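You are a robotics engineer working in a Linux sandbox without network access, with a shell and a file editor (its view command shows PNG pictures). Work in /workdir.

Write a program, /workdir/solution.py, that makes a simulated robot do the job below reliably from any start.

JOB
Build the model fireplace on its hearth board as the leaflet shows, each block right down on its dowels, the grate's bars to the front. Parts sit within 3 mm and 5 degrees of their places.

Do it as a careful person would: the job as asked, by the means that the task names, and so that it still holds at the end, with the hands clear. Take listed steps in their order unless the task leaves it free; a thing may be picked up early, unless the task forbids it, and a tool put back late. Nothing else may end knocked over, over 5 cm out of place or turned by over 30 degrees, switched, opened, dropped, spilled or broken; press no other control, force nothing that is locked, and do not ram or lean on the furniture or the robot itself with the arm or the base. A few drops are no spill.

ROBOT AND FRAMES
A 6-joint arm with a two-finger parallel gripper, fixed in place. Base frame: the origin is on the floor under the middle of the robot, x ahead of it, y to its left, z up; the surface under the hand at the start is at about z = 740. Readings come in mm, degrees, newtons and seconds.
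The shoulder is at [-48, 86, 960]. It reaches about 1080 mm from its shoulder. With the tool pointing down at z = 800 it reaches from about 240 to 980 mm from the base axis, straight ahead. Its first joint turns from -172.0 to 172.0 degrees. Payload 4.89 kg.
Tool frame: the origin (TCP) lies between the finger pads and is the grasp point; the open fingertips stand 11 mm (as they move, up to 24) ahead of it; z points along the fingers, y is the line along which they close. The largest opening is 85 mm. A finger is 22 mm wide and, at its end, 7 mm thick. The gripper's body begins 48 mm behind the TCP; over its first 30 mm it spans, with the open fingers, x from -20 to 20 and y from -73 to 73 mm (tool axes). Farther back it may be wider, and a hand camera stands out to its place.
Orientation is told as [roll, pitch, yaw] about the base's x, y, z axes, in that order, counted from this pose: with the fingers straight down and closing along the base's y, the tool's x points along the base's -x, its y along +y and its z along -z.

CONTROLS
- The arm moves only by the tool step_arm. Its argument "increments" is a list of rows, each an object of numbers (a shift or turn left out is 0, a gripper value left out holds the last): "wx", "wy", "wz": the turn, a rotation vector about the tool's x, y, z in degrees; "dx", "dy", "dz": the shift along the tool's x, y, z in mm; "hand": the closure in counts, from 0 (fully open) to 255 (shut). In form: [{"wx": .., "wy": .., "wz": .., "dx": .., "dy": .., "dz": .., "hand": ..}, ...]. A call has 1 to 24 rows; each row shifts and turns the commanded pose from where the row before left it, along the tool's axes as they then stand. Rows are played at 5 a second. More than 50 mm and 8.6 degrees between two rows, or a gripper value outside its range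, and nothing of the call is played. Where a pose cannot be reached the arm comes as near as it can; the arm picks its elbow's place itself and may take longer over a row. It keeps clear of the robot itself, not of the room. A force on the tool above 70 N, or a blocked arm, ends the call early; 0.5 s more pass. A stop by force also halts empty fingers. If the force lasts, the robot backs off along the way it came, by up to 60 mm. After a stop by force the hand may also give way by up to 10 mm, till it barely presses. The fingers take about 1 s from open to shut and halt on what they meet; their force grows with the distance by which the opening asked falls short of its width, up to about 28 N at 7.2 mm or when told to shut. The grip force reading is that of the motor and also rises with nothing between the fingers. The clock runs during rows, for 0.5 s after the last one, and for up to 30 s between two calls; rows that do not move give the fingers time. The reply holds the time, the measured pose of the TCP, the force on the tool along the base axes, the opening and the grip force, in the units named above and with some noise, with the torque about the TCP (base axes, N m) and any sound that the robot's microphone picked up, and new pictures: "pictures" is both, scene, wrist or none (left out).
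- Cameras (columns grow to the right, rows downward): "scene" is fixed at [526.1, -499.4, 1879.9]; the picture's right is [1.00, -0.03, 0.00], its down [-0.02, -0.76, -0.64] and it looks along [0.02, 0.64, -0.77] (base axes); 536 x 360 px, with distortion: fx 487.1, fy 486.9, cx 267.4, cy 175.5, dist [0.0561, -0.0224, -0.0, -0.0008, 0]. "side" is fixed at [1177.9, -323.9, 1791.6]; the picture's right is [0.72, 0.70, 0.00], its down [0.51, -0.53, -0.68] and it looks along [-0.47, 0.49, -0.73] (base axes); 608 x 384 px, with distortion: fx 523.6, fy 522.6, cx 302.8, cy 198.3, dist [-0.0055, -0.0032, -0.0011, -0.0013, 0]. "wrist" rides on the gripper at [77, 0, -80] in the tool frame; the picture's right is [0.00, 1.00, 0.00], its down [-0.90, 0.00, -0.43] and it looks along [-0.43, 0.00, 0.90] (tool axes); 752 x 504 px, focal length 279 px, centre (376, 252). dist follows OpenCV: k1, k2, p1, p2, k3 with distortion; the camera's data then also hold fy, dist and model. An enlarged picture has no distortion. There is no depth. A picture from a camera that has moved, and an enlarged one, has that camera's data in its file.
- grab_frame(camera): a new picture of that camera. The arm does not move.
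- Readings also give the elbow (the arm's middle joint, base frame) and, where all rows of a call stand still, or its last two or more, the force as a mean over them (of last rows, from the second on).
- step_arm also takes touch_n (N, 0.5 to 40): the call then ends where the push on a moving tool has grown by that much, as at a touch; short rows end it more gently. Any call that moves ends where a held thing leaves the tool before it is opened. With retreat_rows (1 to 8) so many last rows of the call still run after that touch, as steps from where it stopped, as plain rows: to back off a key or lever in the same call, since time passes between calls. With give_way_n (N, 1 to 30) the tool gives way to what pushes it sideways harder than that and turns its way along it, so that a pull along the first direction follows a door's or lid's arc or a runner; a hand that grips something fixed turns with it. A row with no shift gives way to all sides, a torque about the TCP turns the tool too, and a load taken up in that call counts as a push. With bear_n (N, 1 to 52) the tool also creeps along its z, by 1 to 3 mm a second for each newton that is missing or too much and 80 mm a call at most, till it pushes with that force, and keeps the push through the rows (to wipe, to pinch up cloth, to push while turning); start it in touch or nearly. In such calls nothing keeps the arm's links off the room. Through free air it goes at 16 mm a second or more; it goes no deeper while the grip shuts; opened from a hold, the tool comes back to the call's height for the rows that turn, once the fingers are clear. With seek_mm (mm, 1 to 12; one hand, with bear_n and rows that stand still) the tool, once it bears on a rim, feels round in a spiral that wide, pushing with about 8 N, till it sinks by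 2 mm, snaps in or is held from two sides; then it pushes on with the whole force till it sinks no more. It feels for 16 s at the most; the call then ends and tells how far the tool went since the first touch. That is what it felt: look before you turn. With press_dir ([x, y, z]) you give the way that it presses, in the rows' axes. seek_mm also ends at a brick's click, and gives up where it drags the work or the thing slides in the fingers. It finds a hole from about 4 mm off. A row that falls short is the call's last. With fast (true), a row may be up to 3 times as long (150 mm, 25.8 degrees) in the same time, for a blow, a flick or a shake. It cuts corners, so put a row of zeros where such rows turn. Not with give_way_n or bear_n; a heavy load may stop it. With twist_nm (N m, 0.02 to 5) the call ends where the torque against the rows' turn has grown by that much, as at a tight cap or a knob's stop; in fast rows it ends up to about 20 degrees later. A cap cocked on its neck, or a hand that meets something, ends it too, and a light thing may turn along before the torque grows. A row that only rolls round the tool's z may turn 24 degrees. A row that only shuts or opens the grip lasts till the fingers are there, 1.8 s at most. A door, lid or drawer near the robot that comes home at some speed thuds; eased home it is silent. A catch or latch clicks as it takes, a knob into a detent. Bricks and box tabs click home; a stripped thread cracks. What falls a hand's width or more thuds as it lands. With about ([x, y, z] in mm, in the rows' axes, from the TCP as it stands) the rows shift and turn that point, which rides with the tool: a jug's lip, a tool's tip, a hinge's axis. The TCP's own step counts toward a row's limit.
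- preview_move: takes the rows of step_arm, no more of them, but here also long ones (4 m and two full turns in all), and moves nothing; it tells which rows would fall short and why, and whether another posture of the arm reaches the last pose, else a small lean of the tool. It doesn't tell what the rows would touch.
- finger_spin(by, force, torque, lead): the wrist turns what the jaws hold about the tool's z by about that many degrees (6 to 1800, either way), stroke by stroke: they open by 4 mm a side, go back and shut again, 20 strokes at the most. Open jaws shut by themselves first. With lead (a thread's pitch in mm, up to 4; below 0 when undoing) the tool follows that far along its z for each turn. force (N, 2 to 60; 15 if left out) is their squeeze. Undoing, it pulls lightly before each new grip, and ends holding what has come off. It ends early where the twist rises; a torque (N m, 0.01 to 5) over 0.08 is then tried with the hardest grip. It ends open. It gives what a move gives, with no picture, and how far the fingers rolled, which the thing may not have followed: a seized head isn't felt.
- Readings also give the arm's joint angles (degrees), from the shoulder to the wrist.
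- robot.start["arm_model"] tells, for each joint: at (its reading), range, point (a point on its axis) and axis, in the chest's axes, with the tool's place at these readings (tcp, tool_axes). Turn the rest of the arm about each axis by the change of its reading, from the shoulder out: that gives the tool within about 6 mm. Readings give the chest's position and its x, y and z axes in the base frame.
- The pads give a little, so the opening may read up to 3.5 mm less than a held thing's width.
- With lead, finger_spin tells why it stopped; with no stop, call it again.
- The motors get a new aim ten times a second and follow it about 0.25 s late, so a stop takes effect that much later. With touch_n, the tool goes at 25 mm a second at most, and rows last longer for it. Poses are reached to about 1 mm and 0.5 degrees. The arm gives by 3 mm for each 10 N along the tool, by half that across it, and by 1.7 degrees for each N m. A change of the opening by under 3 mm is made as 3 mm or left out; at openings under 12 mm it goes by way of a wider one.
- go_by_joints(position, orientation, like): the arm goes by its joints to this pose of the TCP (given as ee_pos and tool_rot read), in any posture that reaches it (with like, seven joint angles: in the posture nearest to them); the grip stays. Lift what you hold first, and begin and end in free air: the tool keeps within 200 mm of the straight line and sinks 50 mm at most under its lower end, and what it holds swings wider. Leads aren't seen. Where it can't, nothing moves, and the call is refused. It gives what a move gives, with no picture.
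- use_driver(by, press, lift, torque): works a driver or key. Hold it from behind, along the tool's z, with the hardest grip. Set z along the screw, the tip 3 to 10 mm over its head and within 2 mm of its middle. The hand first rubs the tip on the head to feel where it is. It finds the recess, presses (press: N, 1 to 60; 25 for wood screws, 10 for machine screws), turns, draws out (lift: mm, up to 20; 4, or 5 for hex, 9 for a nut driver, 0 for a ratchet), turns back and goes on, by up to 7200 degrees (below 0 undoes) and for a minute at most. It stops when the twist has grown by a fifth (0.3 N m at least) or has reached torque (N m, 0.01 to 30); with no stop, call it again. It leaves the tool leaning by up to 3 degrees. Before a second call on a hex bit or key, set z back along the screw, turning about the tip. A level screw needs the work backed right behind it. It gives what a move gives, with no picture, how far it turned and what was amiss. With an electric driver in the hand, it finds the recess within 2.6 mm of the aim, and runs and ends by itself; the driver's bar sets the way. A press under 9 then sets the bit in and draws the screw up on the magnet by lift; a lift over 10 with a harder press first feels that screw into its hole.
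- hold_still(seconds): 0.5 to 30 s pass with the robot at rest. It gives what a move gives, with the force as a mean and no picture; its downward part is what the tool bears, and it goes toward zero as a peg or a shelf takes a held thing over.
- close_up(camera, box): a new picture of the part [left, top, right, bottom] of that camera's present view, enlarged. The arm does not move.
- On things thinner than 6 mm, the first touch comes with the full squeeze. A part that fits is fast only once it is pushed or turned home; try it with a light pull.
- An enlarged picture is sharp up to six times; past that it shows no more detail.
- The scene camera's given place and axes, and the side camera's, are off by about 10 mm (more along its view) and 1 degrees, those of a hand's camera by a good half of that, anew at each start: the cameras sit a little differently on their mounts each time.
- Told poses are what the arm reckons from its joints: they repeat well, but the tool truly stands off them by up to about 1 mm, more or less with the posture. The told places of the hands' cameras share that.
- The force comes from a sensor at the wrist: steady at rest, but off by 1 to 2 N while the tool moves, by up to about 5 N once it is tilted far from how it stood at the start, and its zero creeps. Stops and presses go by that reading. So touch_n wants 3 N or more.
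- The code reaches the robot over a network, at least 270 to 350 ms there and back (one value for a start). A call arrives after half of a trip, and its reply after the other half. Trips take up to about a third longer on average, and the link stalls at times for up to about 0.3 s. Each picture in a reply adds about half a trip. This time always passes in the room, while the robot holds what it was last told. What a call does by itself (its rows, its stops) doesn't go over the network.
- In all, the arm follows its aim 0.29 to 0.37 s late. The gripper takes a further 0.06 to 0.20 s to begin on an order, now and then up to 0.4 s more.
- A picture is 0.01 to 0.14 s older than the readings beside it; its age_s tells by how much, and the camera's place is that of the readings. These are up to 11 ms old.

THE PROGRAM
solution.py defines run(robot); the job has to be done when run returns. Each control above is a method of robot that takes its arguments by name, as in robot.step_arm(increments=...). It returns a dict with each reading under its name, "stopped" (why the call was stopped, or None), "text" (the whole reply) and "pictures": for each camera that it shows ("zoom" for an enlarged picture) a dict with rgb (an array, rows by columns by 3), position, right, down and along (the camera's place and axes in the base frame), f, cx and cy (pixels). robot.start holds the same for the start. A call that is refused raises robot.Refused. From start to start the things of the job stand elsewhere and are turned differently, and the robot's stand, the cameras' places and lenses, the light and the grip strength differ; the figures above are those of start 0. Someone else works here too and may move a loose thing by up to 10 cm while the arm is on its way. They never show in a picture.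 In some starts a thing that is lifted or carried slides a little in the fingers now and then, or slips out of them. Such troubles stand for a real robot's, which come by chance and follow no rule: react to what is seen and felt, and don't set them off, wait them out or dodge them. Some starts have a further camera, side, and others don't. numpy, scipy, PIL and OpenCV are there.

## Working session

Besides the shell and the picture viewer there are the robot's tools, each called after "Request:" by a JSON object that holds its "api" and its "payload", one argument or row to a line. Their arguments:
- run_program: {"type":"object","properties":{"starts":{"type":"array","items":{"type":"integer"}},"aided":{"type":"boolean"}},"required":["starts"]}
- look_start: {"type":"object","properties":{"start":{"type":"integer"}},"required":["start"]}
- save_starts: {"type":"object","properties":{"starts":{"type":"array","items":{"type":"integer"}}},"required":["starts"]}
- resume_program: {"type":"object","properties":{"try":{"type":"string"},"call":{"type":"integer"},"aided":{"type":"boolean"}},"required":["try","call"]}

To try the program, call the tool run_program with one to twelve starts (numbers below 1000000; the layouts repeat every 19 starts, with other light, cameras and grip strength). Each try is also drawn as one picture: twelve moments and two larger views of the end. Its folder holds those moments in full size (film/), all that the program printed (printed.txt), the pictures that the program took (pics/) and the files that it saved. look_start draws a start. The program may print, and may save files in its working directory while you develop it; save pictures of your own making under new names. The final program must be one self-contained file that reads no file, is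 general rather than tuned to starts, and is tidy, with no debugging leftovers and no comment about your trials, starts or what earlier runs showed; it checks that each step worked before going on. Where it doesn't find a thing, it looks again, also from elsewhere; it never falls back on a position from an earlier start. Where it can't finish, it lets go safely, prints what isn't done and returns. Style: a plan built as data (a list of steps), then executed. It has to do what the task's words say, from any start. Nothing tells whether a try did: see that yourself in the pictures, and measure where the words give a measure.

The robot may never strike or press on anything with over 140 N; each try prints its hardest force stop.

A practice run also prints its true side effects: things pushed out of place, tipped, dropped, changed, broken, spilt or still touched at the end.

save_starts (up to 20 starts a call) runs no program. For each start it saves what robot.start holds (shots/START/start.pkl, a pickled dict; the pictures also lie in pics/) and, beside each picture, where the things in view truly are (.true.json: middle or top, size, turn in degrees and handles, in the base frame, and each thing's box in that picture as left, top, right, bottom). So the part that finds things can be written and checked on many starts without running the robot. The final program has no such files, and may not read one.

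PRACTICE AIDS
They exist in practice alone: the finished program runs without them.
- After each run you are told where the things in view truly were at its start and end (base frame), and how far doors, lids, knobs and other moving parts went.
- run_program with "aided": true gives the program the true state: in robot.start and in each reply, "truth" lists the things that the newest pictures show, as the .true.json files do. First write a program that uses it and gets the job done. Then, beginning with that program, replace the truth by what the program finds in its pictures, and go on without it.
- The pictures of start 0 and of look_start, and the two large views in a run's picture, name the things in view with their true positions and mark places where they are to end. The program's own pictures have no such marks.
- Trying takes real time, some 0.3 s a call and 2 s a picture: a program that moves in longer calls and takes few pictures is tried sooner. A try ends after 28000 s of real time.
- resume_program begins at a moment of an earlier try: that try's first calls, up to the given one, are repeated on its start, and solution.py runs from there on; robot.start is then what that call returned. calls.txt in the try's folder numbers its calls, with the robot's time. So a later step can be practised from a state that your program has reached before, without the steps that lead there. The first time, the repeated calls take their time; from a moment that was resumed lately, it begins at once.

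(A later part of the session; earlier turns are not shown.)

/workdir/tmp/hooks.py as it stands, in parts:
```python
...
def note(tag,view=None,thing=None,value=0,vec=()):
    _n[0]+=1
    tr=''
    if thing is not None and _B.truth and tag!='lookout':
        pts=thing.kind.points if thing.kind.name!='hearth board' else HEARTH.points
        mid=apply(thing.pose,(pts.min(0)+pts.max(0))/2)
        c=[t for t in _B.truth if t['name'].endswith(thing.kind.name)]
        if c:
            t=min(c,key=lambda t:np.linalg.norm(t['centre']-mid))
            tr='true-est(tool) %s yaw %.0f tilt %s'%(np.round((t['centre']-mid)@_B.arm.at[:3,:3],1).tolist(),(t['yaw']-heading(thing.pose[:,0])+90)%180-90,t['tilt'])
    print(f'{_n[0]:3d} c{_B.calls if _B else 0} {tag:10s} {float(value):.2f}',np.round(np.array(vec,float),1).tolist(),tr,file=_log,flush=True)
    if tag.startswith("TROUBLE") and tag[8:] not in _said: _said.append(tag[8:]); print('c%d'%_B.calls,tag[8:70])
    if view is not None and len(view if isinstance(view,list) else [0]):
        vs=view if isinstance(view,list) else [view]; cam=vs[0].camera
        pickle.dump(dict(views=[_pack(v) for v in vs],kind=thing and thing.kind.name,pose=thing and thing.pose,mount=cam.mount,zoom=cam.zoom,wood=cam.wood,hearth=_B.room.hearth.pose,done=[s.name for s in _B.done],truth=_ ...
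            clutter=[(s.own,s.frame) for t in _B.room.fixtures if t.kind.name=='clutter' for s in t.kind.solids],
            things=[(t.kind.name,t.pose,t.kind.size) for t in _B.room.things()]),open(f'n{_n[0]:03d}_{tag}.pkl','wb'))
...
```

Request:
{"api": "run_program", "payload": {
  "starts": [362,363,364,365,366,367,368,369,370,371,372,383],
  "aided": true
}}

```text
start 362: the program ran to its end; ended at 974 s after 423 calls; force stops 0; side effects: none; picture: runs/041_start362/film.png
truly, at the start (base frame, mm): hearth board middle [628.0, 223.0, 762.0], turned -42.0 degrees; log rack middle [467.0, 344.0, 751.0], turned -130.0 degrees; brick pier middle [488.0, 128.0, 782.0], turned 67.0 degrees; log rack middle [570.0, 121.0, 751.0], turned -163.0 degrees; brick pier middle [689.0, 18.0, 782.0], turned 170.0 degrees; fire grate middle [465.0, 410.0, 750.0], turned -65.0 degrees; chimney breast middle [741.0, -41.0, 779.0], turned 165.0 degrees; brick wall panel middle [584.0, 527.0, 779.0], turned -42.0 degrees; brick lintel middle [965.0, 26.0, 751.0], turned -17.0 degrees; wide chimney block middle [409.0, 276.0, 771.0], turned -169.0 degrees; slim chimney block middle [876.0, -46.0, 772.0], turned -89.0 degrees; chimney coping middle [398.0, 382.0, 749.0], turned -118.0 degrees; chimney pot middle [663.0, -102.0, 751.0], turned 36.0 degrees; glue bottle middle [396.0, 679.0, 827.0], turned -35.0 degrees; door lever middle [-59.0, 396.0, 1021.0], turned to -0.0 degrees (shut 0.0, open 40.0)
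truly, at the end (base frame, mm): hearth board middle [628.0, 223.0, 762.0], turned -42.0 degrees; log rack middle [602.0, 267.0, 788.0], turned -42.0 degrees; brick pier middle [699.0, 190.0, 819.0], turned 138.0 degrees; log rack middle [672.0, 205.0, 788.0], turned -42.0 degrees; brick pier middle [586.0, 291.0, 819.0], turned 139.0 degrees; fire grate middle [641.0, 237.0, 787.0], turned -41.0 degrees; chimney breast middle [633.0, 230.0, 816.0], turned -42.0 degrees; brick wall panel middle [656.0, 255.0, 816.0], turned -42.0 degrees; brick lintel middle [642.0, 240.0, 866.0], turned -42.0 degrees; wide chimney block middle [642.0, 241.0, 901.0], turned 138.0 degrees; slim chimney block middle [643.0, 241.0, 957.0], turned -41.0 degrees; chimney coping middle [643.0, 241.0, 991.0], turned -42.0 degrees; chimney pot middle [643.0, 241.0, 1005.0], turned 44.0 degrees; leaflet middle [785.0, 313.0, 885.0], turned -45.0 degrees
truly, parts that move: door lever turns from 0 (shut) to 40 (open) degrees: -0 at the start, -0 to -0 on the way, -0 at the end
The fireplace is built.
calls 423 t 973.7 real 1242

start 363: the program ran to its end; ended at 914 s after 428 calls; force stops 0; side effects: none; picture: runs/041_start363/film.png
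truly, at the start (base frame, mm): hearth board middle [590.0, 239.0, 762.0], turned -44.0 degrees; log rack middle [558.0, 101.0, 751.0], turned -21.0 degrees; brick pier middle [385.0, 256.0, 782.0], turned -54.0 degrees; log rack middle [674.0, -92.0, 751.0], turned -131.0 degrees; brick pier middle [808.0, -203.0, 782.0], turned 59.0 degrees; fire grate middle [300.0, 360.0, 750.0], turned -50.0 degrees; chimney breast middle [704.0, -8.0, 779.0], turned -122.0 degrees; brick wall panel middle [463.0, 546.0, 779.0], turned -46.0 degrees; brick lintel middle [940.0, 70.0, 751.0], turned -169.0 degrees; wide chimney block middle [364.0, 490.0, 771.0], turned 125.0 degrees; slim chimney block middle [800.0, 9.0, 772.0], turned 21.0 degrees; chimney coping middle [224.0, 412.0, 749.0], turned 133.0 degrees; chimney pot middle [752.0, -111.0, 751.0], turned 114.0 degrees; leaflet middle [737.0, 357.0, 885.0], turned -47.0 degrees
truly, at the end (base frame, mm): hearth board middle [590.0, 239.0, 762.0], turned -44.0 degrees; log rack middle [566.0, 283.0, 788.0], turned -44.0 degrees; brick pier middle [550.0, 308.0, 819.0], turned -44.0 degrees; log rack middle [634.0, 219.0, 788.0], turned -44.0 degrees; brick pier middle [660.0, 203.0, 819.0], turned 136.0 degrees; fire grate middle [603.0, 254.0, 787.0], turned -44.0 degrees; chimney breast middle [596.0, 245.0, 816.0], turned -44.0 degrees; brick wall panel middle [619.0, 269.0, 816.0], turned -44.0 degrees; brick lintel middle [605.0, 255.0, 866.0], turned 136.0 degrees; wide chimney block middle [605.0, 255.0, 901.0], turned 136.0 degrees; slim chimney block middle [605.0, 255.0, 957.0], turned -43.0 degrees; chimney coping middle [605.0, 255.0, 991.0], turned 137.0 degrees; chimney pot middle [605.0, 255.0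, 1005.0], turned 117.0 degrees; leaflet middle [737.0, 357.0, 885.0], turned -47.0 degrees
truly, parts that move: door lever turns from 0 (shut) to 40 (open) degrees: -0 at the start, -0 to -0 on the way, -0 at the end
c41 the fire grate is no longer where it was
The fireplace is built.
calls 428 t 913.4 real 1111

start 364: the program ran to its end; ended at 1964 s after 723 calls; force stops 0; side effects: none; picture: runs/041_start364/film.png
truly, at the start (base frame, mm): hearth board middle [691.0, 308.0, 762.0], turned 113.0 degrees; log rack middle [443.0, 697.0, 751.0], turned -51.0 degrees; brick pier middle [437.0, 559.0, 782.0], turned 161.0 degrees; log rack middle [899.0, 122.0, 751.0], turned 18.0 degrees; brick pier middle [890.0, 42.0, 782.0], turned -170.0 degrees; fire grate middle [476.0, 501.0, 750.0], turned 171.0 degrees; chimney breast middle [762.0, 80.0, 779.0], turned -134.0 degrees; brick wall panel middle [590.0, 650.0, 779.0], turned -35.0 degrees; brick lintel middle [1086.0, 211.0, 751.0], turned -43.0 degrees; wide chimney block middle [586.0, 510.0, 771.0], turned -21.0 degrees; slim chimney block middle [950.0, 190.0, 772.0], turned -134.0 degrees; chimney coping middle [376.0, 602.0, 749.0], turned 166.0 degrees; chimney pot middle [1042.0, 165.0, 751.0], turned -98.0 degrees
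truly, at the end (base frame, mm): hearth board middle [692.0, 308.0, 762.0], turned 113.0 degrees; log rack middle [696.0, 257.0, 788.0], turned 113.0 degrees; brick pier middle [701.0, 229.0, 819.0], turned 114.0 degrees; log rack middle [659.0, 346.0, 788.0], turned 113.0 degrees; brick pier middle [641.0, 369.0, 819.0], turned 113.0 degrees; fire grate middle [674.0, 300.0, 787.0], turned 114.0 degrees; chimney breast middle [684.0, 305.0, 816.0], turned 113.0 degrees; brick wall panel middle [653.0, 292.0, 816.0], turned -66.0 degrees; brick lintel middle [670.0, 299.0, 866.0], turned -67.0 degrees; wide chimney block middle [670.0, 299.0, 901.0], turned -66.0 degrees; slim chimney block middle [671.0, 299.0, 957.0], turned -67.0 degrees; chimney coping middle [670.0, 299.0, 991.0], turned 113.0 degrees; chimney pot middle [670.0, 299.0, 1005.0], turned 121.0 degrees; leaflet middle [855.0, 467.0, 885.0], turned -51.0 degrees
truly, parts that move: door lever turns from 0 (shut) to 40 (open) degrees: -0 at the start, -0 to -0 on the way, -0 at the end
c262 stopped in row 6: the held thing left the tool; the commanded 
The fireplace is built.
calls 723 t 1963.6 real 2142

start 365: the program ran to its end; ended at 1003 s after 444 calls; force stops 0; side effects: none; picture: runs/041_start365/film.png
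truly, at the start (base frame, mm): hearth board middle [564.0, 302.0, 762.0], turned -55.0 degrees; log rack middle [509.0, 117.0, 751.0], turned -132.0 degrees; brick pier middle [274.0, 417.0, 782.0], turned 27.0 degrees; log rack middle [556.0, 59.0, 751.0], turned 128.0 degrees; brick pier middle [797.0, -10.0, 782.0], turned 143.0 degrees; fire grate middle [320.0, 461.0, 750.0], turned -110.0 degrees; chimney breast middle [393.0, 266.0, 779.0], turned -177.0 degrees; brick wall panel middle [436.0, 620.0, 779.0], turned -21.0 degrees; brick lintel middle [814.0, 142.0, 751.0], turned -44.0 degrees; wide chimney block middle [389.0, 512.0, 771.0], turned 172.0 degrees; slim chimney block middle [744.0, 88.0, 772.0], turned -107.0 degrees; chimney coping middle [328.0, 370.0, 749.0], turned 53.0 degrees; chimney pot middle [873.0, 220.0, 751.0], turned 102.0 degrees
truly, at the end (base frame, mm): hearth board middle [564.0, 302.0, 762.0], turned -55.0 degrees; log rack middle [551.0, 349.0, 788.0], turned -56.0 degrees; brick pier middle [626.0, 252.0, 819.0], turned -55.0 degrees; log rack middle [604.0, 271.0, 788.0], turned -55.0 degrees; brick pier middle [540.0, 377.0, 819.0], turned 125.0 degrees; fire grate middle [580.0, 314.0, 787.0], turned -55.0 degrees; chimney breast middle [572.0, 307.0, 816.0], turned -56.0 degrees; brick wall panel middle [599.0, 326.0, 816.0], turned -56.0 degrees; brick lintel middle [583.0, 314.0, 866.0], turned -55.0 degrees; wide chimney block middle [583.0, 314.0, 901.0], turned 125.0 degrees; slim chimney block middle [584.0, 314.0, 957.0], turned -56.0 degrees; chimney coping middle [584.0, 314.0, 991.0], turned 125.0 degrees; chimney pot middle [584.0, 314.0, 1005.0], turned 115.0 degrees; leaflet middle [713.0, 452.0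, 885.0], turned -43.0 degrees
The fireplace is built.
calls 444 t 1001.9 real 1265

start 366: the program ran to its end; ended at 1049 s after 466 calls; force stops 0; side effects: none; picture: runs/041_start366/film.png
truly, at the start (base frame, mm): hearth board middle [580.0, 247.0, 762.0], turned -54.0 degrees; log rack middle [297.0, 565.0, 751.0], turned 7.0 degrees; brick pier middle [454.0, 167.0, 782.0], turned 144.0 degrees; log rack middle [542.0, 89.0, 751.0], turned -121.0 degrees; brick pier middle [666.0, 59.0, 782.0], turned 3.0 degrees; fire grate middle [357.0, 304.0, 750.0], turned -54.0 degrees; chimney breast middle [860.0, -68.0, 779.0], turned 66.0 degrees; brick wall panel middle [427.0, 577.0, 779.0], turned -30.0 degrees; brick lintel middle [926.0, 137.0, 751.0], turned -34.0 degrees; wide chimney block middle [380.0, 478.0, 771.0], turned 135.0 degrees; slim chimney block middle [727.0, -31.0, 772.0], turned -1.0 degrees; chimney coping middle [274.0, 460.0, 749.0], turned -153.0 degrees; chimney pot middle [787.0, -114.0, 751.0], turned 70.0 degrees; leaflet middle [682.0, 403.0, 885.0], turned -44.0 degrees
truly, at the end (base frame, mm): hearth board middle [580.0, 247.0, 762.0], turned -54.0 degrees; log rack middle [564.0, 294.0, 788.0], turned -54.0 degrees; brick pier middle [553.0, 321.0, 819.0], turned 127.0 degrees; log rack middle [620.0, 219.0, 788.0], turned -54.0 degrees; brick pier middle [643.0, 199.0, 819.0], turned -53.0 degrees; fire grate middle [596.0, 259.0, 787.0], turned -53.0 degrees; chimney breast middle [587.0, 251.0, 816.0], turned -54.0 degrees; brick wall panel middle [614.0, 271.0, 816.0], turned -54.0 degrees; brick lintel middle [597.0, 260.0, 866.0], turned -54.0 degrees; wide chimney block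 middle [598.0, 260.0, 901.0], turned 126.0 degrees; slim chimney block middle [598.0, 260.0, 957.0], turned -54.0 degrees; chimney coping middle [598.0, 260.0, 991.0], turned 126.0 degrees; chimney pot middle [597.0, 260.0, 1005.0], turned 74.0 degrees; leaflet middle [682.0, 403.0, 885.0], turned -44.0 degrees
truly, parts that move: door lever turns from 0 (shut) to 40 (open) degrees: -0 at the start, -0 to -0 on the way, -0 at the end
c277 stopped in row 7: the held thing left the tool; the commanded 
The fireplace is built.
calls 466 t 1048.5 real 1262

start 367: the program ran to its end; ended at 884 s after 410 calls; force stops 0; side effects: none; picture: runs/041_start367/film.png
truly, at the start (base frame, mm): hearth board middle [520.0, 302.0, 762.0], turned -43.0 degrees; log rack middle [401.0, 512.0, 751.0], turned 67.0 degrees; brick pier middle [286.0, 326.0, 782.0], turned -105.0 degrees; log rack middle [390.0, 244.0, 751.0], turned 150.0 degrees; brick pier middle [472.0, 144.0, 782.0], turned -39.0 degrees; fire grate middle [347.0, 381.0, 750.0], turned -84.0 degrees; chimney breast middle [661.0, 132.0, 779.0], turned -47.0 degrees; brick wall panel middle [430.0, 640.0, 779.0], turned -73.0 degrees; brick lintel middle [743.0, -102.0, 751.0], turned -86.0 degrees; wide chimney block middle [305.0, 462.0, 771.0], turned 67.0 degrees; slim chimney block middle [836.0, 7.0, 772.0], turned -139.0 degrees; chimney coping middle [178.0, 455.0, 749.0], turned 6.0 degrees; chimney pot middle [533.0, 47.0, 751.0], turned 59.0 degrees; leaflet middle [707.0, 375.0, 885.0], turned -43.0 degrees
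truly, at the end (base frame, mm): hearth board middle [520.0, 302.0, 762.0], turned -43.0 degrees; log rack middle [496.0, 347.0, 788.0], turned -44.0 degrees; brick pier middle [590.0, 266.0, 819.0], turned -43.0 degrees; log rack middle [565.0, 281.0, 788.0], turned -43.0 degrees; brick pier middle [480.0, 371.0, 819.0], turned -43.0 degrees; fire grate middle [534.0, 316.0, 787.0], turned -44.0 degrees; chimney breast middle [526.0, 309.0, 816.0], turned -43.0 degrees; brick wall panel middle [549.0, 332.0, 816.0], turned -43.0 degrees; brick lintel middle [535.0, 319.0, 866.0], turned -44.0 degrees; wide chimney block middle [535.0, 319.0, 901.0], turned 136.0 degrees; slim chimney block middle [535.0, 319.0, 957.0], turned 136.0 degrees; chimney coping middle [535.0, 320.0, 991.0], turned -44.0 degrees; chimney pot middle [535.0, 320.0, 1005.0], turned 44.0 degrees; leaflet middle [707.0, 375.0, 885.0], turned -43.0 degrees
truly, parts that move: door lever turns from 0 (shut) to 40 (open) degrees: -0 at the start, -0 to -0 on the way, -0 at the end
The fireplace is built.
calls 410 t 883.2 real 1110

start 368: the program ran to its end; ended at 1076 s after 487 calls; force stops 0; side effects: none; picture: runs/041_start368/film.png
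truly, at the start (base frame, mm): hearth board middle [755.0, 382.0, 762.0], turned -48.0 degrees; log rack middle [734.0, 221.0, 751.0], turned -107.0 degrees; brick pier middle [477.0, 680.0, 782.0], turned 144.0 degrees; log rack middle [639.0, 224.0, 751.0], turned -153.0 degrees; brick pier middle [882.0, 142.0, 782.0], turned -169.0 degrees; fire grate middle [418.0, 492.0, 750.0], turned -77.0 degrees; chimney breast middle [769.0, 150.0, 779.0], turned 47.0 degrees; brick wall panel middle [631.0, 689.0, 779.0], turned -18.0 degrees; brick lintel middle [1063.0, 196.0, 751.0], turned 41.0 degrees; wide chimney block middle [532.0, 566.0, 771.0], turned -96.0 degrees; slim chimney block middle [943.0, 48.0, 772.0], turned 37.0 degrees; chimney coping middle [376.0, 698.0, 749.0], turned -103.0 degrees; chimney pot middle [1082.0, 5.0, 751.0], turned 140.0 degrees
truly, at the end (base frame, mm): hearth board middle [755.0, 382.0, 762.0], turned -48.0 degrees; log rack middle [799.0, 357.0, 788.0], turned -48.0 degrees; brick pier middle [721.0, 454.0, 819.0], turned 131.0 degrees; log rack middle [736.0, 428.0, 788.0], turned -48.0 degrees; brick pier middle [823.0, 340.0, 819.0], turned 131.0 degrees; fire grate middle [770.0, 396.0, 787.0], turned -48.0 degrees; chimney breast middle [761.0, 388.0, 816.0], turned -48.0 degrees; brick wall panel middle [787.0, 410.0, 816.0], turned -48.0 degrees; brick lintel middle [771.0, 397.0, 866.0], turned -48.0 degrees; wide chimney block middle [771.0, 397.0, 901.0], turned -48.0 degrees; slim chimney block middle [772.0, 397.0, 957.0], turned -48.0 degrees; chimney coping middle [771.0, 396.0, 991.0], turned -48.0 degrees; chimney pot middle [771.0, 396.0, 1005.0], turned 113.0 degrees; leaflet middle [879.0, 496.0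, 885.0], turned -46.0 degrees
truly, parts that move: door lever turns from 0 (shut) to 40 (open) degrees: -0 at the start, -0 to -0 on the way, -0 at the end
c74 stopped in row 11: the held thing left the tool; the commanded
The fireplace is built.
calls 487 t 1075.0 real 1302

start 369: the program ran to its end; ended at 860 s after 401 calls; force stops 0; side effects: none; picture: runs/041_start369/film.png
truly, at the start (base frame, mm): hearth board middle [648.0, 234.0, 762.0], turned -63.0 degrees; log rack middle [300.0, 530.0, 751.0], turned 123.0 degrees; brick pier middle [482.0, 187.0, 782.0], turned 59.0 degrees; log rack middle [964.0, -79.0, 751.0], turned 102.0 degrees; brick pier middle [758.0, -82.0, 782.0], turned -24.0 degrees; fire grate middle [374.0, 464.0, 750.0], turned -94.0 degrees; chimney breast middle [819.0, 85.0, 779.0], turned 47.0 degrees; brick wall panel middle [510.0, 540.0, 779.0], turned -63.0 degrees; brick lintel middle [953.0, 110.0, 751.0], turned -29.0 degrees; wide chimney block middle [491.0, 402.0, 771.0], turned -133.0 degrees; slim chimney block middle [846.0, 0.0, 772.0], turned 37.0 degrees; chimney coping middle [286.0, 418.0, 749.0], turned -88.0 degrees; chimney pot middle [889.0, -57.0, 751.0], turned -94.0 degrees
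truly, at the end (base frame, mm): hearth board middle [648.0, 234.0, 762.0], turned -63.0 degrees; log rack middle [684.0, 199.0, 788.0], turned -63.0 degrees; brick pier middle [703.0, 176.0, 819.0], turned 117.0 degrees; log rack middle [641.0, 284.0, 788.0], turned -63.0 degrees; brick pier middle [634.0, 312.0, 819.0], turned -63.0 degrees; fire grate middle [666.0, 243.0, 787.0], turned -63.0 degrees; chimney breast middle [656.0, 238.0, 816.0], turned -63.0 degrees; brick wall panel middle [686.0, 253.0, 816.0], turned -63.0 degrees; brick lintel middle [668.0, 244.0, 866.0], turned -63.0 degrees; wide chimney block middle [668.0, 244.0, 901.0], turned -63.0 degrees; slim chimney block middle [668.0, 244.0, 957.0], turned 117.0 degrees; chimney coping middle [668.0, 244.0, 991.0], turned -63.0 degrees; chimney pot middle [669.0, 245.0, 1005.0], turned -98.0 degrees; leaflet middle [770.0, 388.0, 885.0], turned -45.0 degrees
truly, parts that move: door lever turns from 0 (shut) to 40 (open) degrees: -0 at the start, -0 to -0 on the way, -0 at the end
The fireplace is built.
calls 401 t 859.6 real 1114

start 370: the program ran to its end; ended at 892 s after 401 calls; force stops 0; side effects: none; picture: runs/041_start370/film.png
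truly, at the start (base frame, mm): hearth board middle [548.0, 393.0, 762.0], turned -46.0 degrees; log rack middle [375.0, 522.0, 751.0], turned -45.0 degrees; brick pier middle [480.0, 682.0, 782.0], turned -116.0 degrees; log rack middle [712.0, 150.0, 751.0], turned -164.0 degrees; brick pier middle [858.0, 267.0, 782.0], turned -158.0 degrees; fire grate middle [289.0, 425.0, 750.0], turned 60.0 degrees; chimney breast middle [524.0, 229.0, 779.0], turned -144.0 degrees; brick wall panel middle [510.0, 744.0, 779.0], turned -48.0 degrees; brick lintel middle [810.0, 191.0, 751.0], turned -32.0 degrees; wide chimney block middle [357.0, 598.0, 771.0], turned -26.0 degrees; slim chimney block middle [649.0, 220.0, 772.0], turned -163.0 degrees; chimney coping middle [351.0, 389.0, 749.0], turned -96.0 degrees; chimney pot middle [794.0, 47.0, 751.0], turned -21.0 degrees; leaflet middle [687.0, 503.0, 885.0], turned -43.0 degrees
truly, at the end (base frame, mm): hearth board middle [548.0, 393.0, 762.0], turned -46.0 degrees; log rack middle [526.0, 439.0, 788.0], turned -46.0 degrees; brick pier middle [617.0, 354.0, 819.0], turned -46.0 degrees; log rack middle [591.0, 371.0, 788.0], turned -46.0 degrees; brick pier middle [511.0, 464.0, 819.0], turned 134.0 degrees; fire grate middle [562.0, 407.0, 787.0], turned -46.0 degrees; chimney breast middle [554.0, 399.0, 816.0], turned -46.0 degrees; brick wall panel middle [578.0, 423.0, 816.0], turned -46.0 degrees; brick lintel middle [564.0, 409.0, 866.0], turned -46.0 degrees; wide chimney block middle [564.0, 409.0, 901.0], turned -46.0 degrees; slim chimney block middle [565.0, 409.0, 957.0], turned 134.0 degrees; chimney coping middle [564.0, 409.0, 991.0], turned -46.0 degrees; chimney pot middle [564.0, 410.0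, 1005.0], turned -8.0 degrees; leaflet middle [687.0, 503.0, 885.0], turned -43.0 degrees
The fireplace is built.
calls 401 t 891.0 real 1122

start 371: the program ran to its end; ended at 874 s after 396 calls; force stops 0; side effects: none; picture: runs/041_start371/film.png
truly, at the start (base frame, mm): hearth board middle [552.0, 299.0, 762.0], turned -47.0 degrees; log rack middle [169.0, 469.0, 751.0], turned -57.0 degrees; brick pier middle [452.0, 223.0, 782.0], turned 167.0 degrees; log rack middle [866.0, 126.0, 751.0], turned 113.0 degrees; brick pier middle [848.0, -27.0, 782.0], turned 64.0 degrees; fire grate middle [435.0, 438.0, 750.0], turned 35.0 degrees; chimney breast middle [776.0, 191.0, 779.0], turned 56.0 degrees; brick wall panel middle [392.0, 602.0, 779.0], turned -35.0 degrees; brick lintel middle [903.0, 233.0, 751.0], turned -48.0 degrees; wide chimney block middle [380.0, 395.0, 771.0], turned -51.0 degrees; slim chimney block middle [778.0, 84.0, 772.0], turned -158.0 degrees; chimney coping middle [304.0, 565.0, 749.0], turned 160.0 degrees; chimney pot middle [624.0, 21.0, 751.0], turned -162.0 degrees; door lever middle [-130.0, 538.0, 1021.0], turned to -0.0 degrees (shut 0.0, open 40.0); glue bottle middle [325.0, 820.0, 827.0], turned -35.0 degrees
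truly, at the end (base frame, mm): hearth board middle [552.0, 300.0, 762.0], turned -47.0 degrees; log rack middle [531.0, 344.0, 788.0], turned -47.0 degrees; brick pier middle [517.0, 371.0, 819.0], turned 133.0 degrees; log rack middle [596.0, 276.0, 788.0], turned -47.0 degrees; brick pier middle [620.0, 260.0, 819.0], turned 133.0 degrees; fire grate middle [567.0, 313.0, 787.0], turned -47.0 degrees; chimney breast middle [558.0, 305.0, 816.0], turned -47.0 degrees; brick wall panel middle [583.0, 328.0, 816.0], turned -47.0 degrees; brick lintel middle [568.0, 315.0, 866.0], turned -47.0 degrees; wide chimney block middle [568.0, 315.0, 901.0], turned -47.0 degrees; slim chimney block middle [568.0, 315.0, 957.0], turned 133.0 degrees; chimney coping middle [568.0, 315.0, 991.0], turned 133.0 degrees; chimney pot middle [568.0, 315.0, 1005.0], turned -168.0 degrees; leaflet middle [686.0, 473.0, 885.0], turned -45.0 degrees
truly, parts that move: door lever turns from 0 (shut) to 40 (open) degrees: -0 at the start, -0 to -0 on the way, -0 at the end
The fireplace is built.
calls 396 t 873.1 real 1112

start 372: the program ran to its end; ended at 960 s after 416 calls; force stops 0; side effects: none; picture: runs/041_start372/film.png
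truly, at the start (base frame, mm): hearth board middle [620.0, 259.0, 762.0], turned 141.0 degrees; log rack middle [480.0, 214.0, 751.0], turned 161.0 degrees; brick pier middle [438.0, 559.0, 782.0], turned 142.0 degrees; log rack middle [665.0, 53.0, 751.0], turned -22.0 degrees; brick pier middle [834.0, -95.0, 782.0], turned 18.0 degrees; fire grate middle [439.0, 278.0, 750.0], turned 42.0 degrees; chimney breast middle [519.0, 137.0, 779.0], turned 113.0 degrees; brick wall panel middle [521.0, 477.0, 779.0], turned -40.0 degrees; brick lintel middle [1013.0, 80.0, 751.0], turned -137.0 degrees; wide chimney block middle [445.0, 452.0, 771.0], turned -39.0 degrees; slim chimney block middle [886.0, 57.0, 772.0], turned 87.0 degrees; chimney coping middle [535.0, 567.0, 749.0], turned -105.0 degrees; chimney pot middle [833.0, 167.0, 751.0], turned 166.0 degrees; door lever middle [-24.0, 432.0, 1021.0], turned to -0.0 degrees (shut 0.0, open 40.0); glue bottle middle [431.0, 714.0, 827.0], turned -35.0 degrees
truly, at the end (base frame, mm): hearth board middle [620.0, 259.0, 762.0], turned 141.0 degrees; log rack middle [647.0, 217.0, 788.0], turned 141.0 degrees; brick pier middle [665.0, 193.0, 819.0], turned 142.0 degrees; log rack middle [574.0, 275.0, 788.0], turned 141.0 degrees; brick pier middle [547.0, 289.0, 819.0], turned -39.0 degrees; fire grate middle [608.0, 244.0, 787.0], turned 141.0 degrees; chimney breast middle [615.0, 252.0, 816.0], turned 141.0 degrees; brick wall panel middle [594.0, 226.0, 816.0], turned -39.0 degrees; brick lintel middle [606.0, 241.0, 866.0], turned 141.0 degrees; wide chimney block middle [606.0, 241.0, 901.0], turned -39.0 degrees; slim chimney block middle [607.0, 241.0, 957.0], turned 141.0 degrees; chimney coping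 middle [607.0, 241.0, 991.0], turned -39.0 degrees; chimney pot middle [607.0, 241.0, 1005.0], turned 161.0 degrees; leaflet middle [802.0, 351.0, 885.0], turned -43.0 degrees
truly, parts that move: door lever turns from 0 (shut) to 40 (open) degrees: -0 at the start, -0 to -0 on the way, -0 at the end
The fireplace is built.
calls 416 t 959.5 real 1237

start 383: the program ran to its end; ended at 2395 s after 936 calls; force stops 0; side effects: none; picture: runs/041_start383/film.png
truly, at the start (base frame, mm): hearth board middle [691.0, 308.0, 762.0], turned 113.0 degrees; log rack middle [443.0, 697.0, 751.0], turned -51.0 degrees; brick pier middle [437.0, 559.0, 782.0], turned 161.0 degrees; log rack middle [899.0, 122.0, 751.0], turned 18.0 degrees; brick pier middle [890.0, 42.0, 782.0], turned -170.0 degrees; fire grate middle [476.0, 501.0, 750.0], turned 171.0 degrees; chimney breast middle [762.0, 80.0, 779.0], turned -134.0 degrees; brick wall panel middle [590.0, 650.0, 779.0], turned -35.0 degrees; brick lintel middle [1086.0, 211.0, 751.0], turned -43.0 degrees; wide chimney block middle [586.0, 510.0, 771.0], turned -21.0 degrees; slim chimney block middle [950.0, 190.0, 772.0], turned -134.0 degrees; chimney coping middle [376.0, 602.0, 749.0], turned 166.0 degrees; chimney pot middle [1042.0, 165.0, 751.0], turned -98.0 degrees; door lever middle [47.0, 573.0, 1021.0], turned to -0.0 degrees (shut 0.0, open 40.0)
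truly, at the end (base frame, mm): hearth board middle [692.0, 308.0, 762.0], turned 113.0 degrees; log rack middle [696.0, 258.0, 788.0], turned 113.0 degrees; brick pier middle [701.0, 229.0, 819.0], turned 113.0 degrees; log rack middle [659.0, 345.0, 788.0], turned 113.0 degrees; brick pier middle [641.0, 369.0, 819.0], turned 112.0 degrees; fire grate middle [675.0, 301.0, 787.0], turned 113.0 degrees; chimney breast middle [684.0, 305.0, 816.0], turned 113.0 degrees; brick wall panel middle [653.0, 291.0, 816.0], turned -67.0 degrees; brick lintel middle [671.0, 299.0, 866.0], turned -67.0 degrees; wide chimney block middle [671.0, 300.0, 901.0], turned -67.0 degrees; slim chimney block middle [672.0, 300.0, 957.0], turned -67.0 degrees; chimney coping middle [672.0, 300.0, 991.0], turned 113.0 degrees; chimney pot middle [672.0, 300.0, 1005.0], turned -84.0 degrees; leaflet middle [855.0, 467.0, 885.0], turned -51.0 degrees
truly, parts that move: door lever turns from 0 (shut) to 40 (open) degrees: -0 at the start, -0 to -0 on the way, -0 at the end
c380 the wall panel does not go down into its place
c418 the wall panel can't be reached
The fireplace is built.
calls 936 t 2394.4 real 2634
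```

```bash
cd /workdir; python3 tmp/sum.py runs/041_start383 | cut -c1-1000 | sed 's/\.\.*:/:/g; s/,1.6//g'; python3 tmp/sum.py runs/041_start364 | cut -c1-500| sed 's/\.\.*:/:/g; s/,1.6//g'
```

```text
== runs/041_start383
 S#1:0/7.4 cal 0.7 7.9 S#3:12/6.3
c36 grate LOOK#5 [143.0]....... stand -0.1
c62 left log rac:. stand -0.1
c84 right log ra LOOK#32 [1618.0, 144.0] TROUBLE something has been moved S#34:9/7.2 fallen chimney pot#35 0.33 [2.7, -1.8, 9.8, 0.6] fallen chimney pot#36 0.7 [6.4, -0.1, 0.2, 10.0] S#37:10/6.1
c119 right log ra: stand -0.2
c140 chimney brea...... p3:1.6 p12:0.3 PRESS20 [0.5, 0.4]
c176 left pier....... p3:2.0 p12:-0.2 PRESS20 [0.5, 0.3]
c213 right pier: p3:1.7 p12:-0.1 PRESS20 [0.6, 0.7]
c245 wall panel held#103 0.48 (0.0 0.0 0.0)  [-2.6 -0.4 -0.4] y -0 t 0..... p3:77.0@0.0 held#111 0.49 (0.0 0.0 0.0)  [-1.9 -1.0 -0.5] y -0 t 0........ p3:76.3@-0.5 held#121 0.47 (0.0 0.0 0.0)  [-2.5 -1.0 -1.1] y -0 t 1: p3:76.6@0.5 held#125 0.48 (0.0 0.0 0.0)  [-2.1 -0.7 -0.9] y -0 t 0..... p3:76.1@-1.0 held#132 0.49 (0.0 0.0 0.0)  [-2.5 -0.7 -0.3] y -0 t 1... p3:76.3@1.0 held#137 0.49 (0.0 0.0 0.0)  [-2.5 -1.1 -1.1] y -0 t 1: p3:75.9^76.6@-0.2 held#143 0.47 (0.0 0.0 0.0)  [-1.7 -1.0 -0.6] y -0 t 1.... p3:76.7@0.2 held#149 0.49 (0.0 0.0 0.0)  [-2.1 -0.9 -0.8] y -0 t 0: p3:76.1@-1.5 held#152 0.45 (0.0 0.0 0.0)  [-2.5 -0.5 -1.4] y -0 t 1: p3:75.9@1.5 held#155 0.47 (0.0 0.0 0.0)  [-2.3 -0.3 -0.6] y -0 t 1: p3:75.8@-0.8 held#160 0.45 (0.0 0.0 0.0)  [-2.2 -0.3 -0.7] y -0 t 1... p3:75.8@0.8 held#165 0.48 (0.0 0.0 0.0)  [-2.6 -1.3 -0.7] y -0 t 1... p3:75.2@-2.0 held#170 0.48 (0.0 0.0 0.0)  [-2.4 -0.4 -1.2] y -1 t 1: p3:74.9^75.7@2.0
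c638 wall panel.. p3:73.1@0.0: p3:6.2@0.0,0.2 p12:0.2@0.0,0.2 PRESS20 [0.5, 0.6]
c674 lintel (shift) dragged#276 8.0 [-6.3, 17.6, -0.0, 1.0, -3.6, 7.1] S#277:4/5.8 fallen lintel#278 0.64 [6.4, -0.0, 0.2, 10.0] S#279:5/5.8
c707 lintel (shift)..... stand 0.5
c729 lintel... p3:2.7 p12:0.3 PRESS20 [0.5, 0.7]
c764 wide chimney..... p3:5.2 p12:3.3 p25:-1.7 held#322 0.79 (-0.1 -2.4 -0.7)  [0.3 0.4 -0.6] y -0 t 1 PRESS20 [0.9]
c797 slim chimney held#329 0.62 (0.0 0.0 0.0)  [1.6 0.7 -1.0] y -0 t 0: p3:7.1 p12:7.1.... p3:7.1@0.0,1.3 p12:7.1@0.0,1.3... p3:7.2@-0.0,-1.3 p12:7.2@-0.0,-1.3: p3:7.0@-1.1,0.7 p12:7.0@-1.1,0.7 held#356 0.62 (0.0 0.0 0.0)  [1.8 0.3 -0.3] y -0 t 0: p3:5.8@1.1,-0.7 p12:4.2@1.1,-0.7 p25:0.2@1.1,-0.7 held#364 0.62 (0.0 0.0 0.0)  [1.7 0.2 -0.1] y -0 t 0 PRESS20 [0.7]
c862 coping held#372 0.36 (0.0 0.0 0.0)  [0.2 -0.7 -0.8] y -0 t 0:: p3:6.9 p12:6.9 held#378 0.39 (0.0 0.0 0.0)  [0.2 -0.8 -0.3] y -0 t 0: p3:6.2@0.0,1.3 p12:-0.2@0.0,1.3 PRESS20 [0.8, 0.4]
c902 chimney pot: p3:6.7 p12:-0.2 PLACED#397 0.88 [-0.1, -0.5, -15.3, 20.0] PRESS20 [0.5] end#399 0.0 []
== runs/041_start364
 S#1:0/5.0 cal 0.8 7.1 S#3:12/6.2
c36 grate LOOK#5 [120.0]:: stand -0.1
c57 left log rac...... stand 0.4
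c83 right log ra: stand 0.0
c106 chimney brea: p3:2.8 p12:0.6 PRESS20 [-0.0, 0.1]
c140 left pier held#62 0.55 (-0.1 4.1 -0.2)  [0.4 0.2 -0.5] y -0 t 0: p3:1.3 p12:-0.3 held#68 0.56 (0.1 3.7 -0.4)  [0.7 0.6 -0.3] y -0 t 0 PRESS20 [-0.1, -0.3]
c172 right pier.... p3:2.6 p12:-0.1 PRESS20 [-0.0, -0.2]
c210 wall panel... p3:72.8@0.0: p3:1.8@0.0,0.2 p12:1.0@0.0,0.2 PRESS20 [-0.1, -0.1]
c251 lintel (shift) !stop c262: stopped in row 6: LEFT; the commanded pose is now the measured one [-246. - TROUBLE stopped in row 6: the held thing left the  S#113:3/7.9 fallen lintel#114 0.9 [2.6, -1.4, -0.0, 9.9] fallen chimney pot#115 0.28 [0.0, 9.6, -0.9, -2.5] fallen chimney pot#116 0.11 [0.0, 7.0, -7.0, -1.6] fallen chimney pot#117 0.3 [1.6, 5.1, -7.3, -4.5] fallen chimney pot#118 0.3 [1.5, -1.7, -9.8, 1.1] fallen chimney pot#119 0.38 [1.9, -4.5, -5.1, -7.4] fallen chimney pot#120 0.0 [0.
c359 lintel (shift) LOOK#128 [265.0] dragged#130 8.0 [-3.2, 2.1, -23.2, 1.2, 1.1, 4.8] S#131:3/7.4 fallen lintel#132 0.94 [3.1, -1.5, -0.1, 9.9] fallen chimney pot#133 0.2 [0.0, -5.1, -4.8, -7.1] fallen chimney pot#134 0.19 [1.0, -2.2, -9.1, 3.4] fallen chimney pot#135 0.2 [2.2, 10.0, -0.2, -0.4] fallen chimney pot#136 0.44 [0.0, -4.5, 7.1, 5.4] S#137:5/4.5
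c406 lintel (shift) dragged#141 8.0 [-137.6, -231.6, -12.8, 3.0, 5.9, 7.7] S#142:3/7.6 fallen lintel#143 0.44 [3.7, -0.0, -0.3, 10.0] fallen chimney pot#144 0.0 [1.4, -7.3, 4.8, -4.9] fallen lintel#145 0.82 [7.7, -0.0, 0.2, 10.0] fallen chimney pot#146 0.79 [8.4, -8.2, -5.7, 0.0] S#147:5/7.5
c442 lintel: p3:1.7 p12:0.2 PRESS20 [-0.2, -0.1]
c474 wide chimney: p3:5.3 p12:3.3 p25:0.1 PRESS20 [-0.2]
c509 slim chimney: p3:5.8 p12:4.0 p25:0.4 PRESS20 [-0.0]
c542 coping: p3:2.3 p12:-0.3 PRESS20 [-0.0, -0.0]
c577 chimney pot (shift) dragged#210 8.0 [-7.7, -8.7, 1.1, -2.7, 2.2, 6.9] S#211:0/6.8 fallen chimney pot#212 0.87 [6.7, -4.1, -9.1, 0.1] S#213:1/6.8
c608 chimney pot (shift) dragged#217 8.0 [-117.1, -38.4, 0.3, 5.2, 2.4, 8.3] S#218:0/6.5 fallen chimney pot#219 0.88 [8.8, -10.0, 0.3, -0.1] S#220:1/6.5
c649 chimney pot (shift)...... stand 0.5
c669 chimney pot (shift) held#238 0.38 (0.0 0.0 0.0)  [-0.1 0.7 1.4] y 68 t 0.... stand 1.1
c691 chimney pot held#249 0.39 (0.0 0.0 0.0)  [0.1 -0.2 -1.4] y 68 t 0: p3:2.4 p12:-0.9 held#254 0.39 (0.0 0.0 0.0)  [0.5 -0.4 -1.4] y 68 t 0 PLACED#255 0.93 [0.4, 0.2, 10.7, 20.0] PRESS20 [-0.0] end#257 0.0 []
```

```bash
cd /workdir && awk '($1>=97 && $1<=106) || ($1>=192 && $1<=278)' runs/041_start383/log.txt | grep -v "settle\|lookout" | cut -c1-190 | sed 's/true-est(tool)//'; awk '$1>=104 && $1<=114' runs/041_start364/log.txt | cut -c1-190
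```

```text
 97 c245 press      20.00 [0.6, 0.7] 
 98 c245 == wall panel 1.00 [-0.0, -0.0, 0.0, -48.0, 0.0, 75.7, 43.0, 113.5, 0.0, 0.0, 10.0] 
100 c250 pre        0.71 [-3.0, -1.4, 0.0, 0.0, 0.0, -0.0, 20.0]  [-1.8, -0.5, -0.5] yaw -0 tilt 0
101 c253 grip       -0.10 [-0.4, -0.1, -0.2, 0.2, 0.1, 0.2] 
102 c254 gripped    0.00 []  [-1.8, -1.0, -0.4] yaw -1 tilt 0
103 c258 held       0.48 [0.0, 0.0, 0.0, 0.0, 0.0, 0.0]  [-2.6, -0.4, -0.4] yaw -0 tilt 0
104 c259 hearth     0.64 [-0.9, -0.7, 0.0, 0.0, 0.0, 0.2]  [0.4, -1.2, -0.2] yaw -0 tilt 0
192 c384 held       0.47 [0.0, 0.0, 0.0, 0.0, 0.0, 0.0]  [-3.1, -1.0, -1.0] yaw -0 tilt 1
196 c389 stand      1.00 [0.5] 
197 c410 survey     5.00 [9.3, 7.7, 8.4, 8.1, 8.4, 7.1] 
198 c418 fallen wall panel 0.66 [5.3, 0.0, 0.1, 10.0]  [-1.4, 0.4, 0.4] yaw 0 tilt 0
199 c418 fallen wall panel 0.74 [0.0, -1.2, -6.8, 7.2]  [-302.4, -312.0, 146.2] yaw -16 tilt 0
200 c418 survey     6.00 [9.3, 7.7, 8.4, 8.1, 8.4, 7.1, 7.4] 
201 c418 TROUBLE the wall panel can't be reached 0.00 [] 
202 c436 survey     5.00 [9.4, 8.3, 8.1, 8.8, 8.4, 7.1] 
203 c436 fallen wall panel 0.80 [0.0, 2.9, -5.8, 7.6]  [333.6, -211.2, 7.1] yaw -35 tilt 0
204 c436 fallen wall panel 0.80 [0.0, 0.4, 6.8, 7.4]  [410.3, -212.8, -4.5] yaw -20 tilt 0
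205 c436 survey     6.00 [9.4, 8.3, 8.1, 8.8, 8.4, 7.1, 8.5] 
206 c436 TROUBLE the wall panel can't be reached 0.00 [] 
207 c452 survey     4.00 [8.9, 8.1, 8.0, 8.6, 8.9] 
208 c452 fallen wall panel 0.84 [0.0, 1.1, 6.8, 7.3]  [413.8, -210.5, -1.4] yaw -16 tilt 0
209 c452 fallen chimney pot 0.00 [0.0, 6.8, -7.0, 2.4]  [122.9, -88.6, 3.7] yaw -85 tilt 0
210 c452 fallen chimney pot 0.00 [0.0, 6.4, -5.3, 5.6]  [55.7, -163.9, 29.4] yaw -19 tilt 0
211 c457 fallen chimney pot 0.72 [6.3, 0.1, -0.2, 10.0]  [-0.9, 1.6, 0.9] yaw -7 tilt 0
212 c457 survey     6.00 [8.9, 8.1, 8.0, 8.6, 8.9, 8.4, 6.8] 
213 c457 TROUBLE the wall panel can't be reached 0.00 [] 
214 c475 survey     5.00 [10.0, 8.1, 8.2, 8.2, 8.9, 6.3] 
215 c475 fallen wall panel 0.48 [0.0, -2.2, 5.8, 7.9]  [339.2, -207.2, 9.9] yaw -34 tilt 0
216 c475 survey     6.00 [10.0, 8.1, 8.2, 8.2, 8.9, 6.3, 6.5] 
217 c475 TROUBLE the wall panel can't be reached 0.00 [] 
218 c491 survey     5.00 [9.1, 7.3, 7.4, 8.4, 8.1, 6.7] 
219 c494 fallen wall panel 0.52 [0.0, -0.3, -5.5, 8.3]  [-344.7, 69.9, -134.1] yaw -21 tilt 0
220 c494 survey     6.00 [9.1, 7.3, 7.4, 8.4, 8.1, 6.7, 6.2] 
221 c494 TROUBLE the wall panel can't be reached 0.00 [] 
222 c512 survey     5.00 [8.9, 7.8, 8.1, 8.3, 8.5, 7.0] 
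223 c512 fallen wall panel 0.77 [0.0, -2.4, 5.6, 8.0]  [272.2, -210.8, 11.8] yaw -32 tilt 0
224 c512 survey     6.00 [8.9, 7.8, 8.1, 8.3, 8.5, 7.0, 7.7] 
225 c512 TROUBLE the wall panel can't be reached 0.00 [] 
226 c528 survey     5.00 [8.9, 7.0, 8.4, 8.8, 8.7, 6.6] 
227 c528 fallen wall panel 0.83 [0.0, -8.3, -5.6, -0.7]  [277.8, -205.3, 21.6] yaw 77 tilt 0
228 c528 survey     6.00 [8.9, 7.0, 8.4, 8.8, 8.7, 6.6, 9.3] 
229 c528 TROUBLE the wall panel can't be reached 0.00 [] 
230 c544 survey     5.00 [8.9, 8.1, 8.6, 8.4, 8.2, 6.8] 
231 c547 fallen wall panel 0.51 [0.0, -8.4, -5.4, -0.3]  [-331.9, 76.0, -103.9] yaw 72 tilt 0
232 c547 fallen wall panel 0.50 [0.0, 0.4, 6.7, 7.4]  [-449.7, 28.9, -130.9] yaw -20 tilt 0
233 c547 survey     6.00 [8.9, 8.1, 8.6, 8.4, 8.2, 6.8, 6.1] 
234 c547 TROUBLE the wall panel can't be reached 0.00 [] 
235 c564 survey     5.00 [8.9, 8.2, 8.0, 8.3, 9.0, 7.0] 
236 c564 fallen wall panel 0.89 [0.0, -0.2, -5.9, 8.1]  [390.9, -217.1, -2.0] yaw -21 tilt 0
237 c564 survey     6.00 [8.9, 8.2, 8.0, 8.3, 9.0, 7.0, 8.9] 
238 c564 TROUBLE the wall panel can't be reached 0.00 [] 
239 c580 survey     5.00 [9.3, 5.4, 8.1, 8.3, 8.7, 8.9, 7.1] 
240 c583 fallen wall panel 0.49 [0.0, 0.0, 5.7, 8.2]  [-238.3, 209.9, -209.4] yaw -22 tilt 0
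241 c592 fallen wall panel 0.66 [5.5, -0.1, -0.1, 10.0]  [-1.5, 0.1, 0.3] yaw 0 tilt 0
242 c592 fallen wall panel 0.00 [1.8, -0.4, 7.4, 6.7]  [-38.1, 524.2, -381.0] yaw 46 tilt 0
243 c592 survey     6.00 [9.3, 5.4, 8.1, 8.3, 8.7, 8.9, 7.1, 5.7] 
244 c592 TROUBLE the wall panel can't be reached 0.00 [] 
245 c610 survey     5.00 [8.8, 6.2, 7.5, 8.2, 8.6, 7.9, 7.5] 
246 c610 fallen wall panel 0.91 [0.0, 0.0, -5.6, 8.3]  [321.0, -220.4, -1.9] yaw -22 tilt 0
247 c610 survey     6.00 [8.8, 6.2, 7.5, 8.2, 8.6, 7.9, 7.5, 9.0] 
248 c610 TROUBLE the wall panel can't be reached 0.00 [] 
249 c626 survey     4.00 [9.1, 6.2, 7.8, 7.9, 8.6, 8.1] 
250 c626 fallen wall panel 0.56 [0.0, -8.1, -5.8, -0.6]  [283.7, -202.9, 19.0] yaw 75 tilt 0
251 c626 fallen chimney pot 0.00 [0.0, -8.4, -5.4, -0.3]  [-102.6, -149.9, 3.6] yaw 61 tilt 0
252 c631 fallen wall panel 0.47 [0.0, 0.0, -7.7, 6.4]  [-248.5, -107.5, 17.6] yaw -24 tilt 0
253 c631 fallen chimney pot 0.76 [6.5, -0.1, 0.2, 10.0]  [-1.1, 1.4, 0.3] yaw -9 tilt 0
254 c636 fallen wall panel 0.71 [6.6, -0.0, -0.0, 10.0]  [0.9, 1.3, -0.2] yaw 0 tilt 0
255 c638 fallen wall panel 0.71 [6.8, -0.0, -0.0, 10.0]  [1.3, -0.9, -0.4] yaw 0 tilt 0
256 c638 survey     6.00 [9.1, 6.2, 7.8, 7.9, 8.6, 8.1, 6.8, 6.2] 
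257 c638 == wall panel 1.00 [-0.0, -0.0, 0.0, -48.0, 0.0, 75.7, 43.0, 113.5, 0.0, 0.0, 10.0] 
259 c643 pre        0.92 [0.5, 0.1, 0.0, 0.0, 0.0, -0.2, 20.0]  [0.8, 1.5, -0.5] yaw 0 tilt 0
260 c646 grip       -0.10 [-0.1, 0.0, -0.3, 0.1, -0.1, 0.2] 
261 c647 gripped    0.00 []  [1.2, 0.4, -0.4] yaw 0 tilt 0
262 c650 held       0.55 [0.0, 0.0, 0.0, 0.0, 0.0, 0.0]  [0.4, 0.5, -1.0] yaw -0 tilt 0
263 c651 hearth     0.71 [0.2, 0.6, 0.0, 0.0, 0.0, 0.0]  [0.5, 1.1, -0.2] yaw -0 tilt 0
266 c656 push       3.00 [73.1, 0.0, 1.6, 73.4] 
267 c657 held       0.56 [0.0, 0.0, 0.0, 0.0, 0.0, 0.0]  [1.3, 0.3, -0.4] yaw -1 tilt 0
269 c660 push       3.00 [6.2, 0.0, 0.2, 6.2] 
270 c661 push       12.00 [0.2, 0.0, 0.2, 0.2] 
271 c664 placed     0.96 [-0.0, 0.3, 0.0, 0.0, 0.0, 0.1, 20.0]  [0.7, 1.1, -0.5] yaw -0 tilt 0
272 c674 press      20.00 [0.5, 0.6] 
273 c674 == lintel  0.00 [-120.0, -37.0, 0.0, -7.2, -12.5, 40.9, 44.8, 30.0, 0.0, 0.0, 10.0] 
275 c680 pre        0.91 [-2.1, -1.8, 0.0, 0.0, 0.0, -0.1, 20.0]  [-1.1, 1.1, -1.1] yaw 0 tilt 0
276 c685 dragged    8.00 [-6.3, 17.6, -0.0, 1.0, -3.6, 7.1]  [-0.5, 3.0, -0.6] yaw 0 tilt 0
277 c704 survey     4.00 [9.6, 5.8, 7.6, 8.1, 7.6, 7.1] 
278 c707 fallen lintel 0.64 [6.4, -0.0, 0.2, 10.0]  [0.3, 2.9, -0.1] yaw 0 tilt 0
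104 c238 push       12.00 [1.0, 0.0, 0.2, 1.3] 
105 c241 placed     1.00 [-0.0, 0.0, 0.0, 0.0, 0.0, 0.3, 20.0] true-est(tool) [-0.8, 0.6, -0.8] yaw 0 tilt 0
106 c251 press      20.00 [-0.1, -0.1] 
107 c251 == lintel  0.00 [-90.0, -53.0, 0.0, 0.0, -12.0, 38.3, 46.1, 23.6, 0.0, 0.0, 10.0] 
108 c253 lookout    0.00 [] 
109 c256 pre        0.98 [0.8, -0.4, 0.0, 0.0, 0.0, -0.0, 20.0] true-est(tool) [0.7, 0.4, 0.0] yaw 0 tilt 0
110 c259 grip       -0.10 [0.6, 0.1, 0.1, 0.3, 0.0, -0.1] 
111 c260 gripped    0.00 [] true-est(tool) [0.7, 0.6, 0.1] yaw 0 tilt 0
112 c262 TROUBLE stopped in row 6: the held thing left the tool; the commanded pose is now the measured one 0.00 [] 
113 c280 survey     3.00 [10.0, 8.1, 8.7, 7.9, 9.4] 
114 c285 fallen lintel 0.90 [2.6, -1.4, -0.0, 9.9] true-est(tool) [0.5, -0.1, -0.4] yaw 0 tilt 8
```

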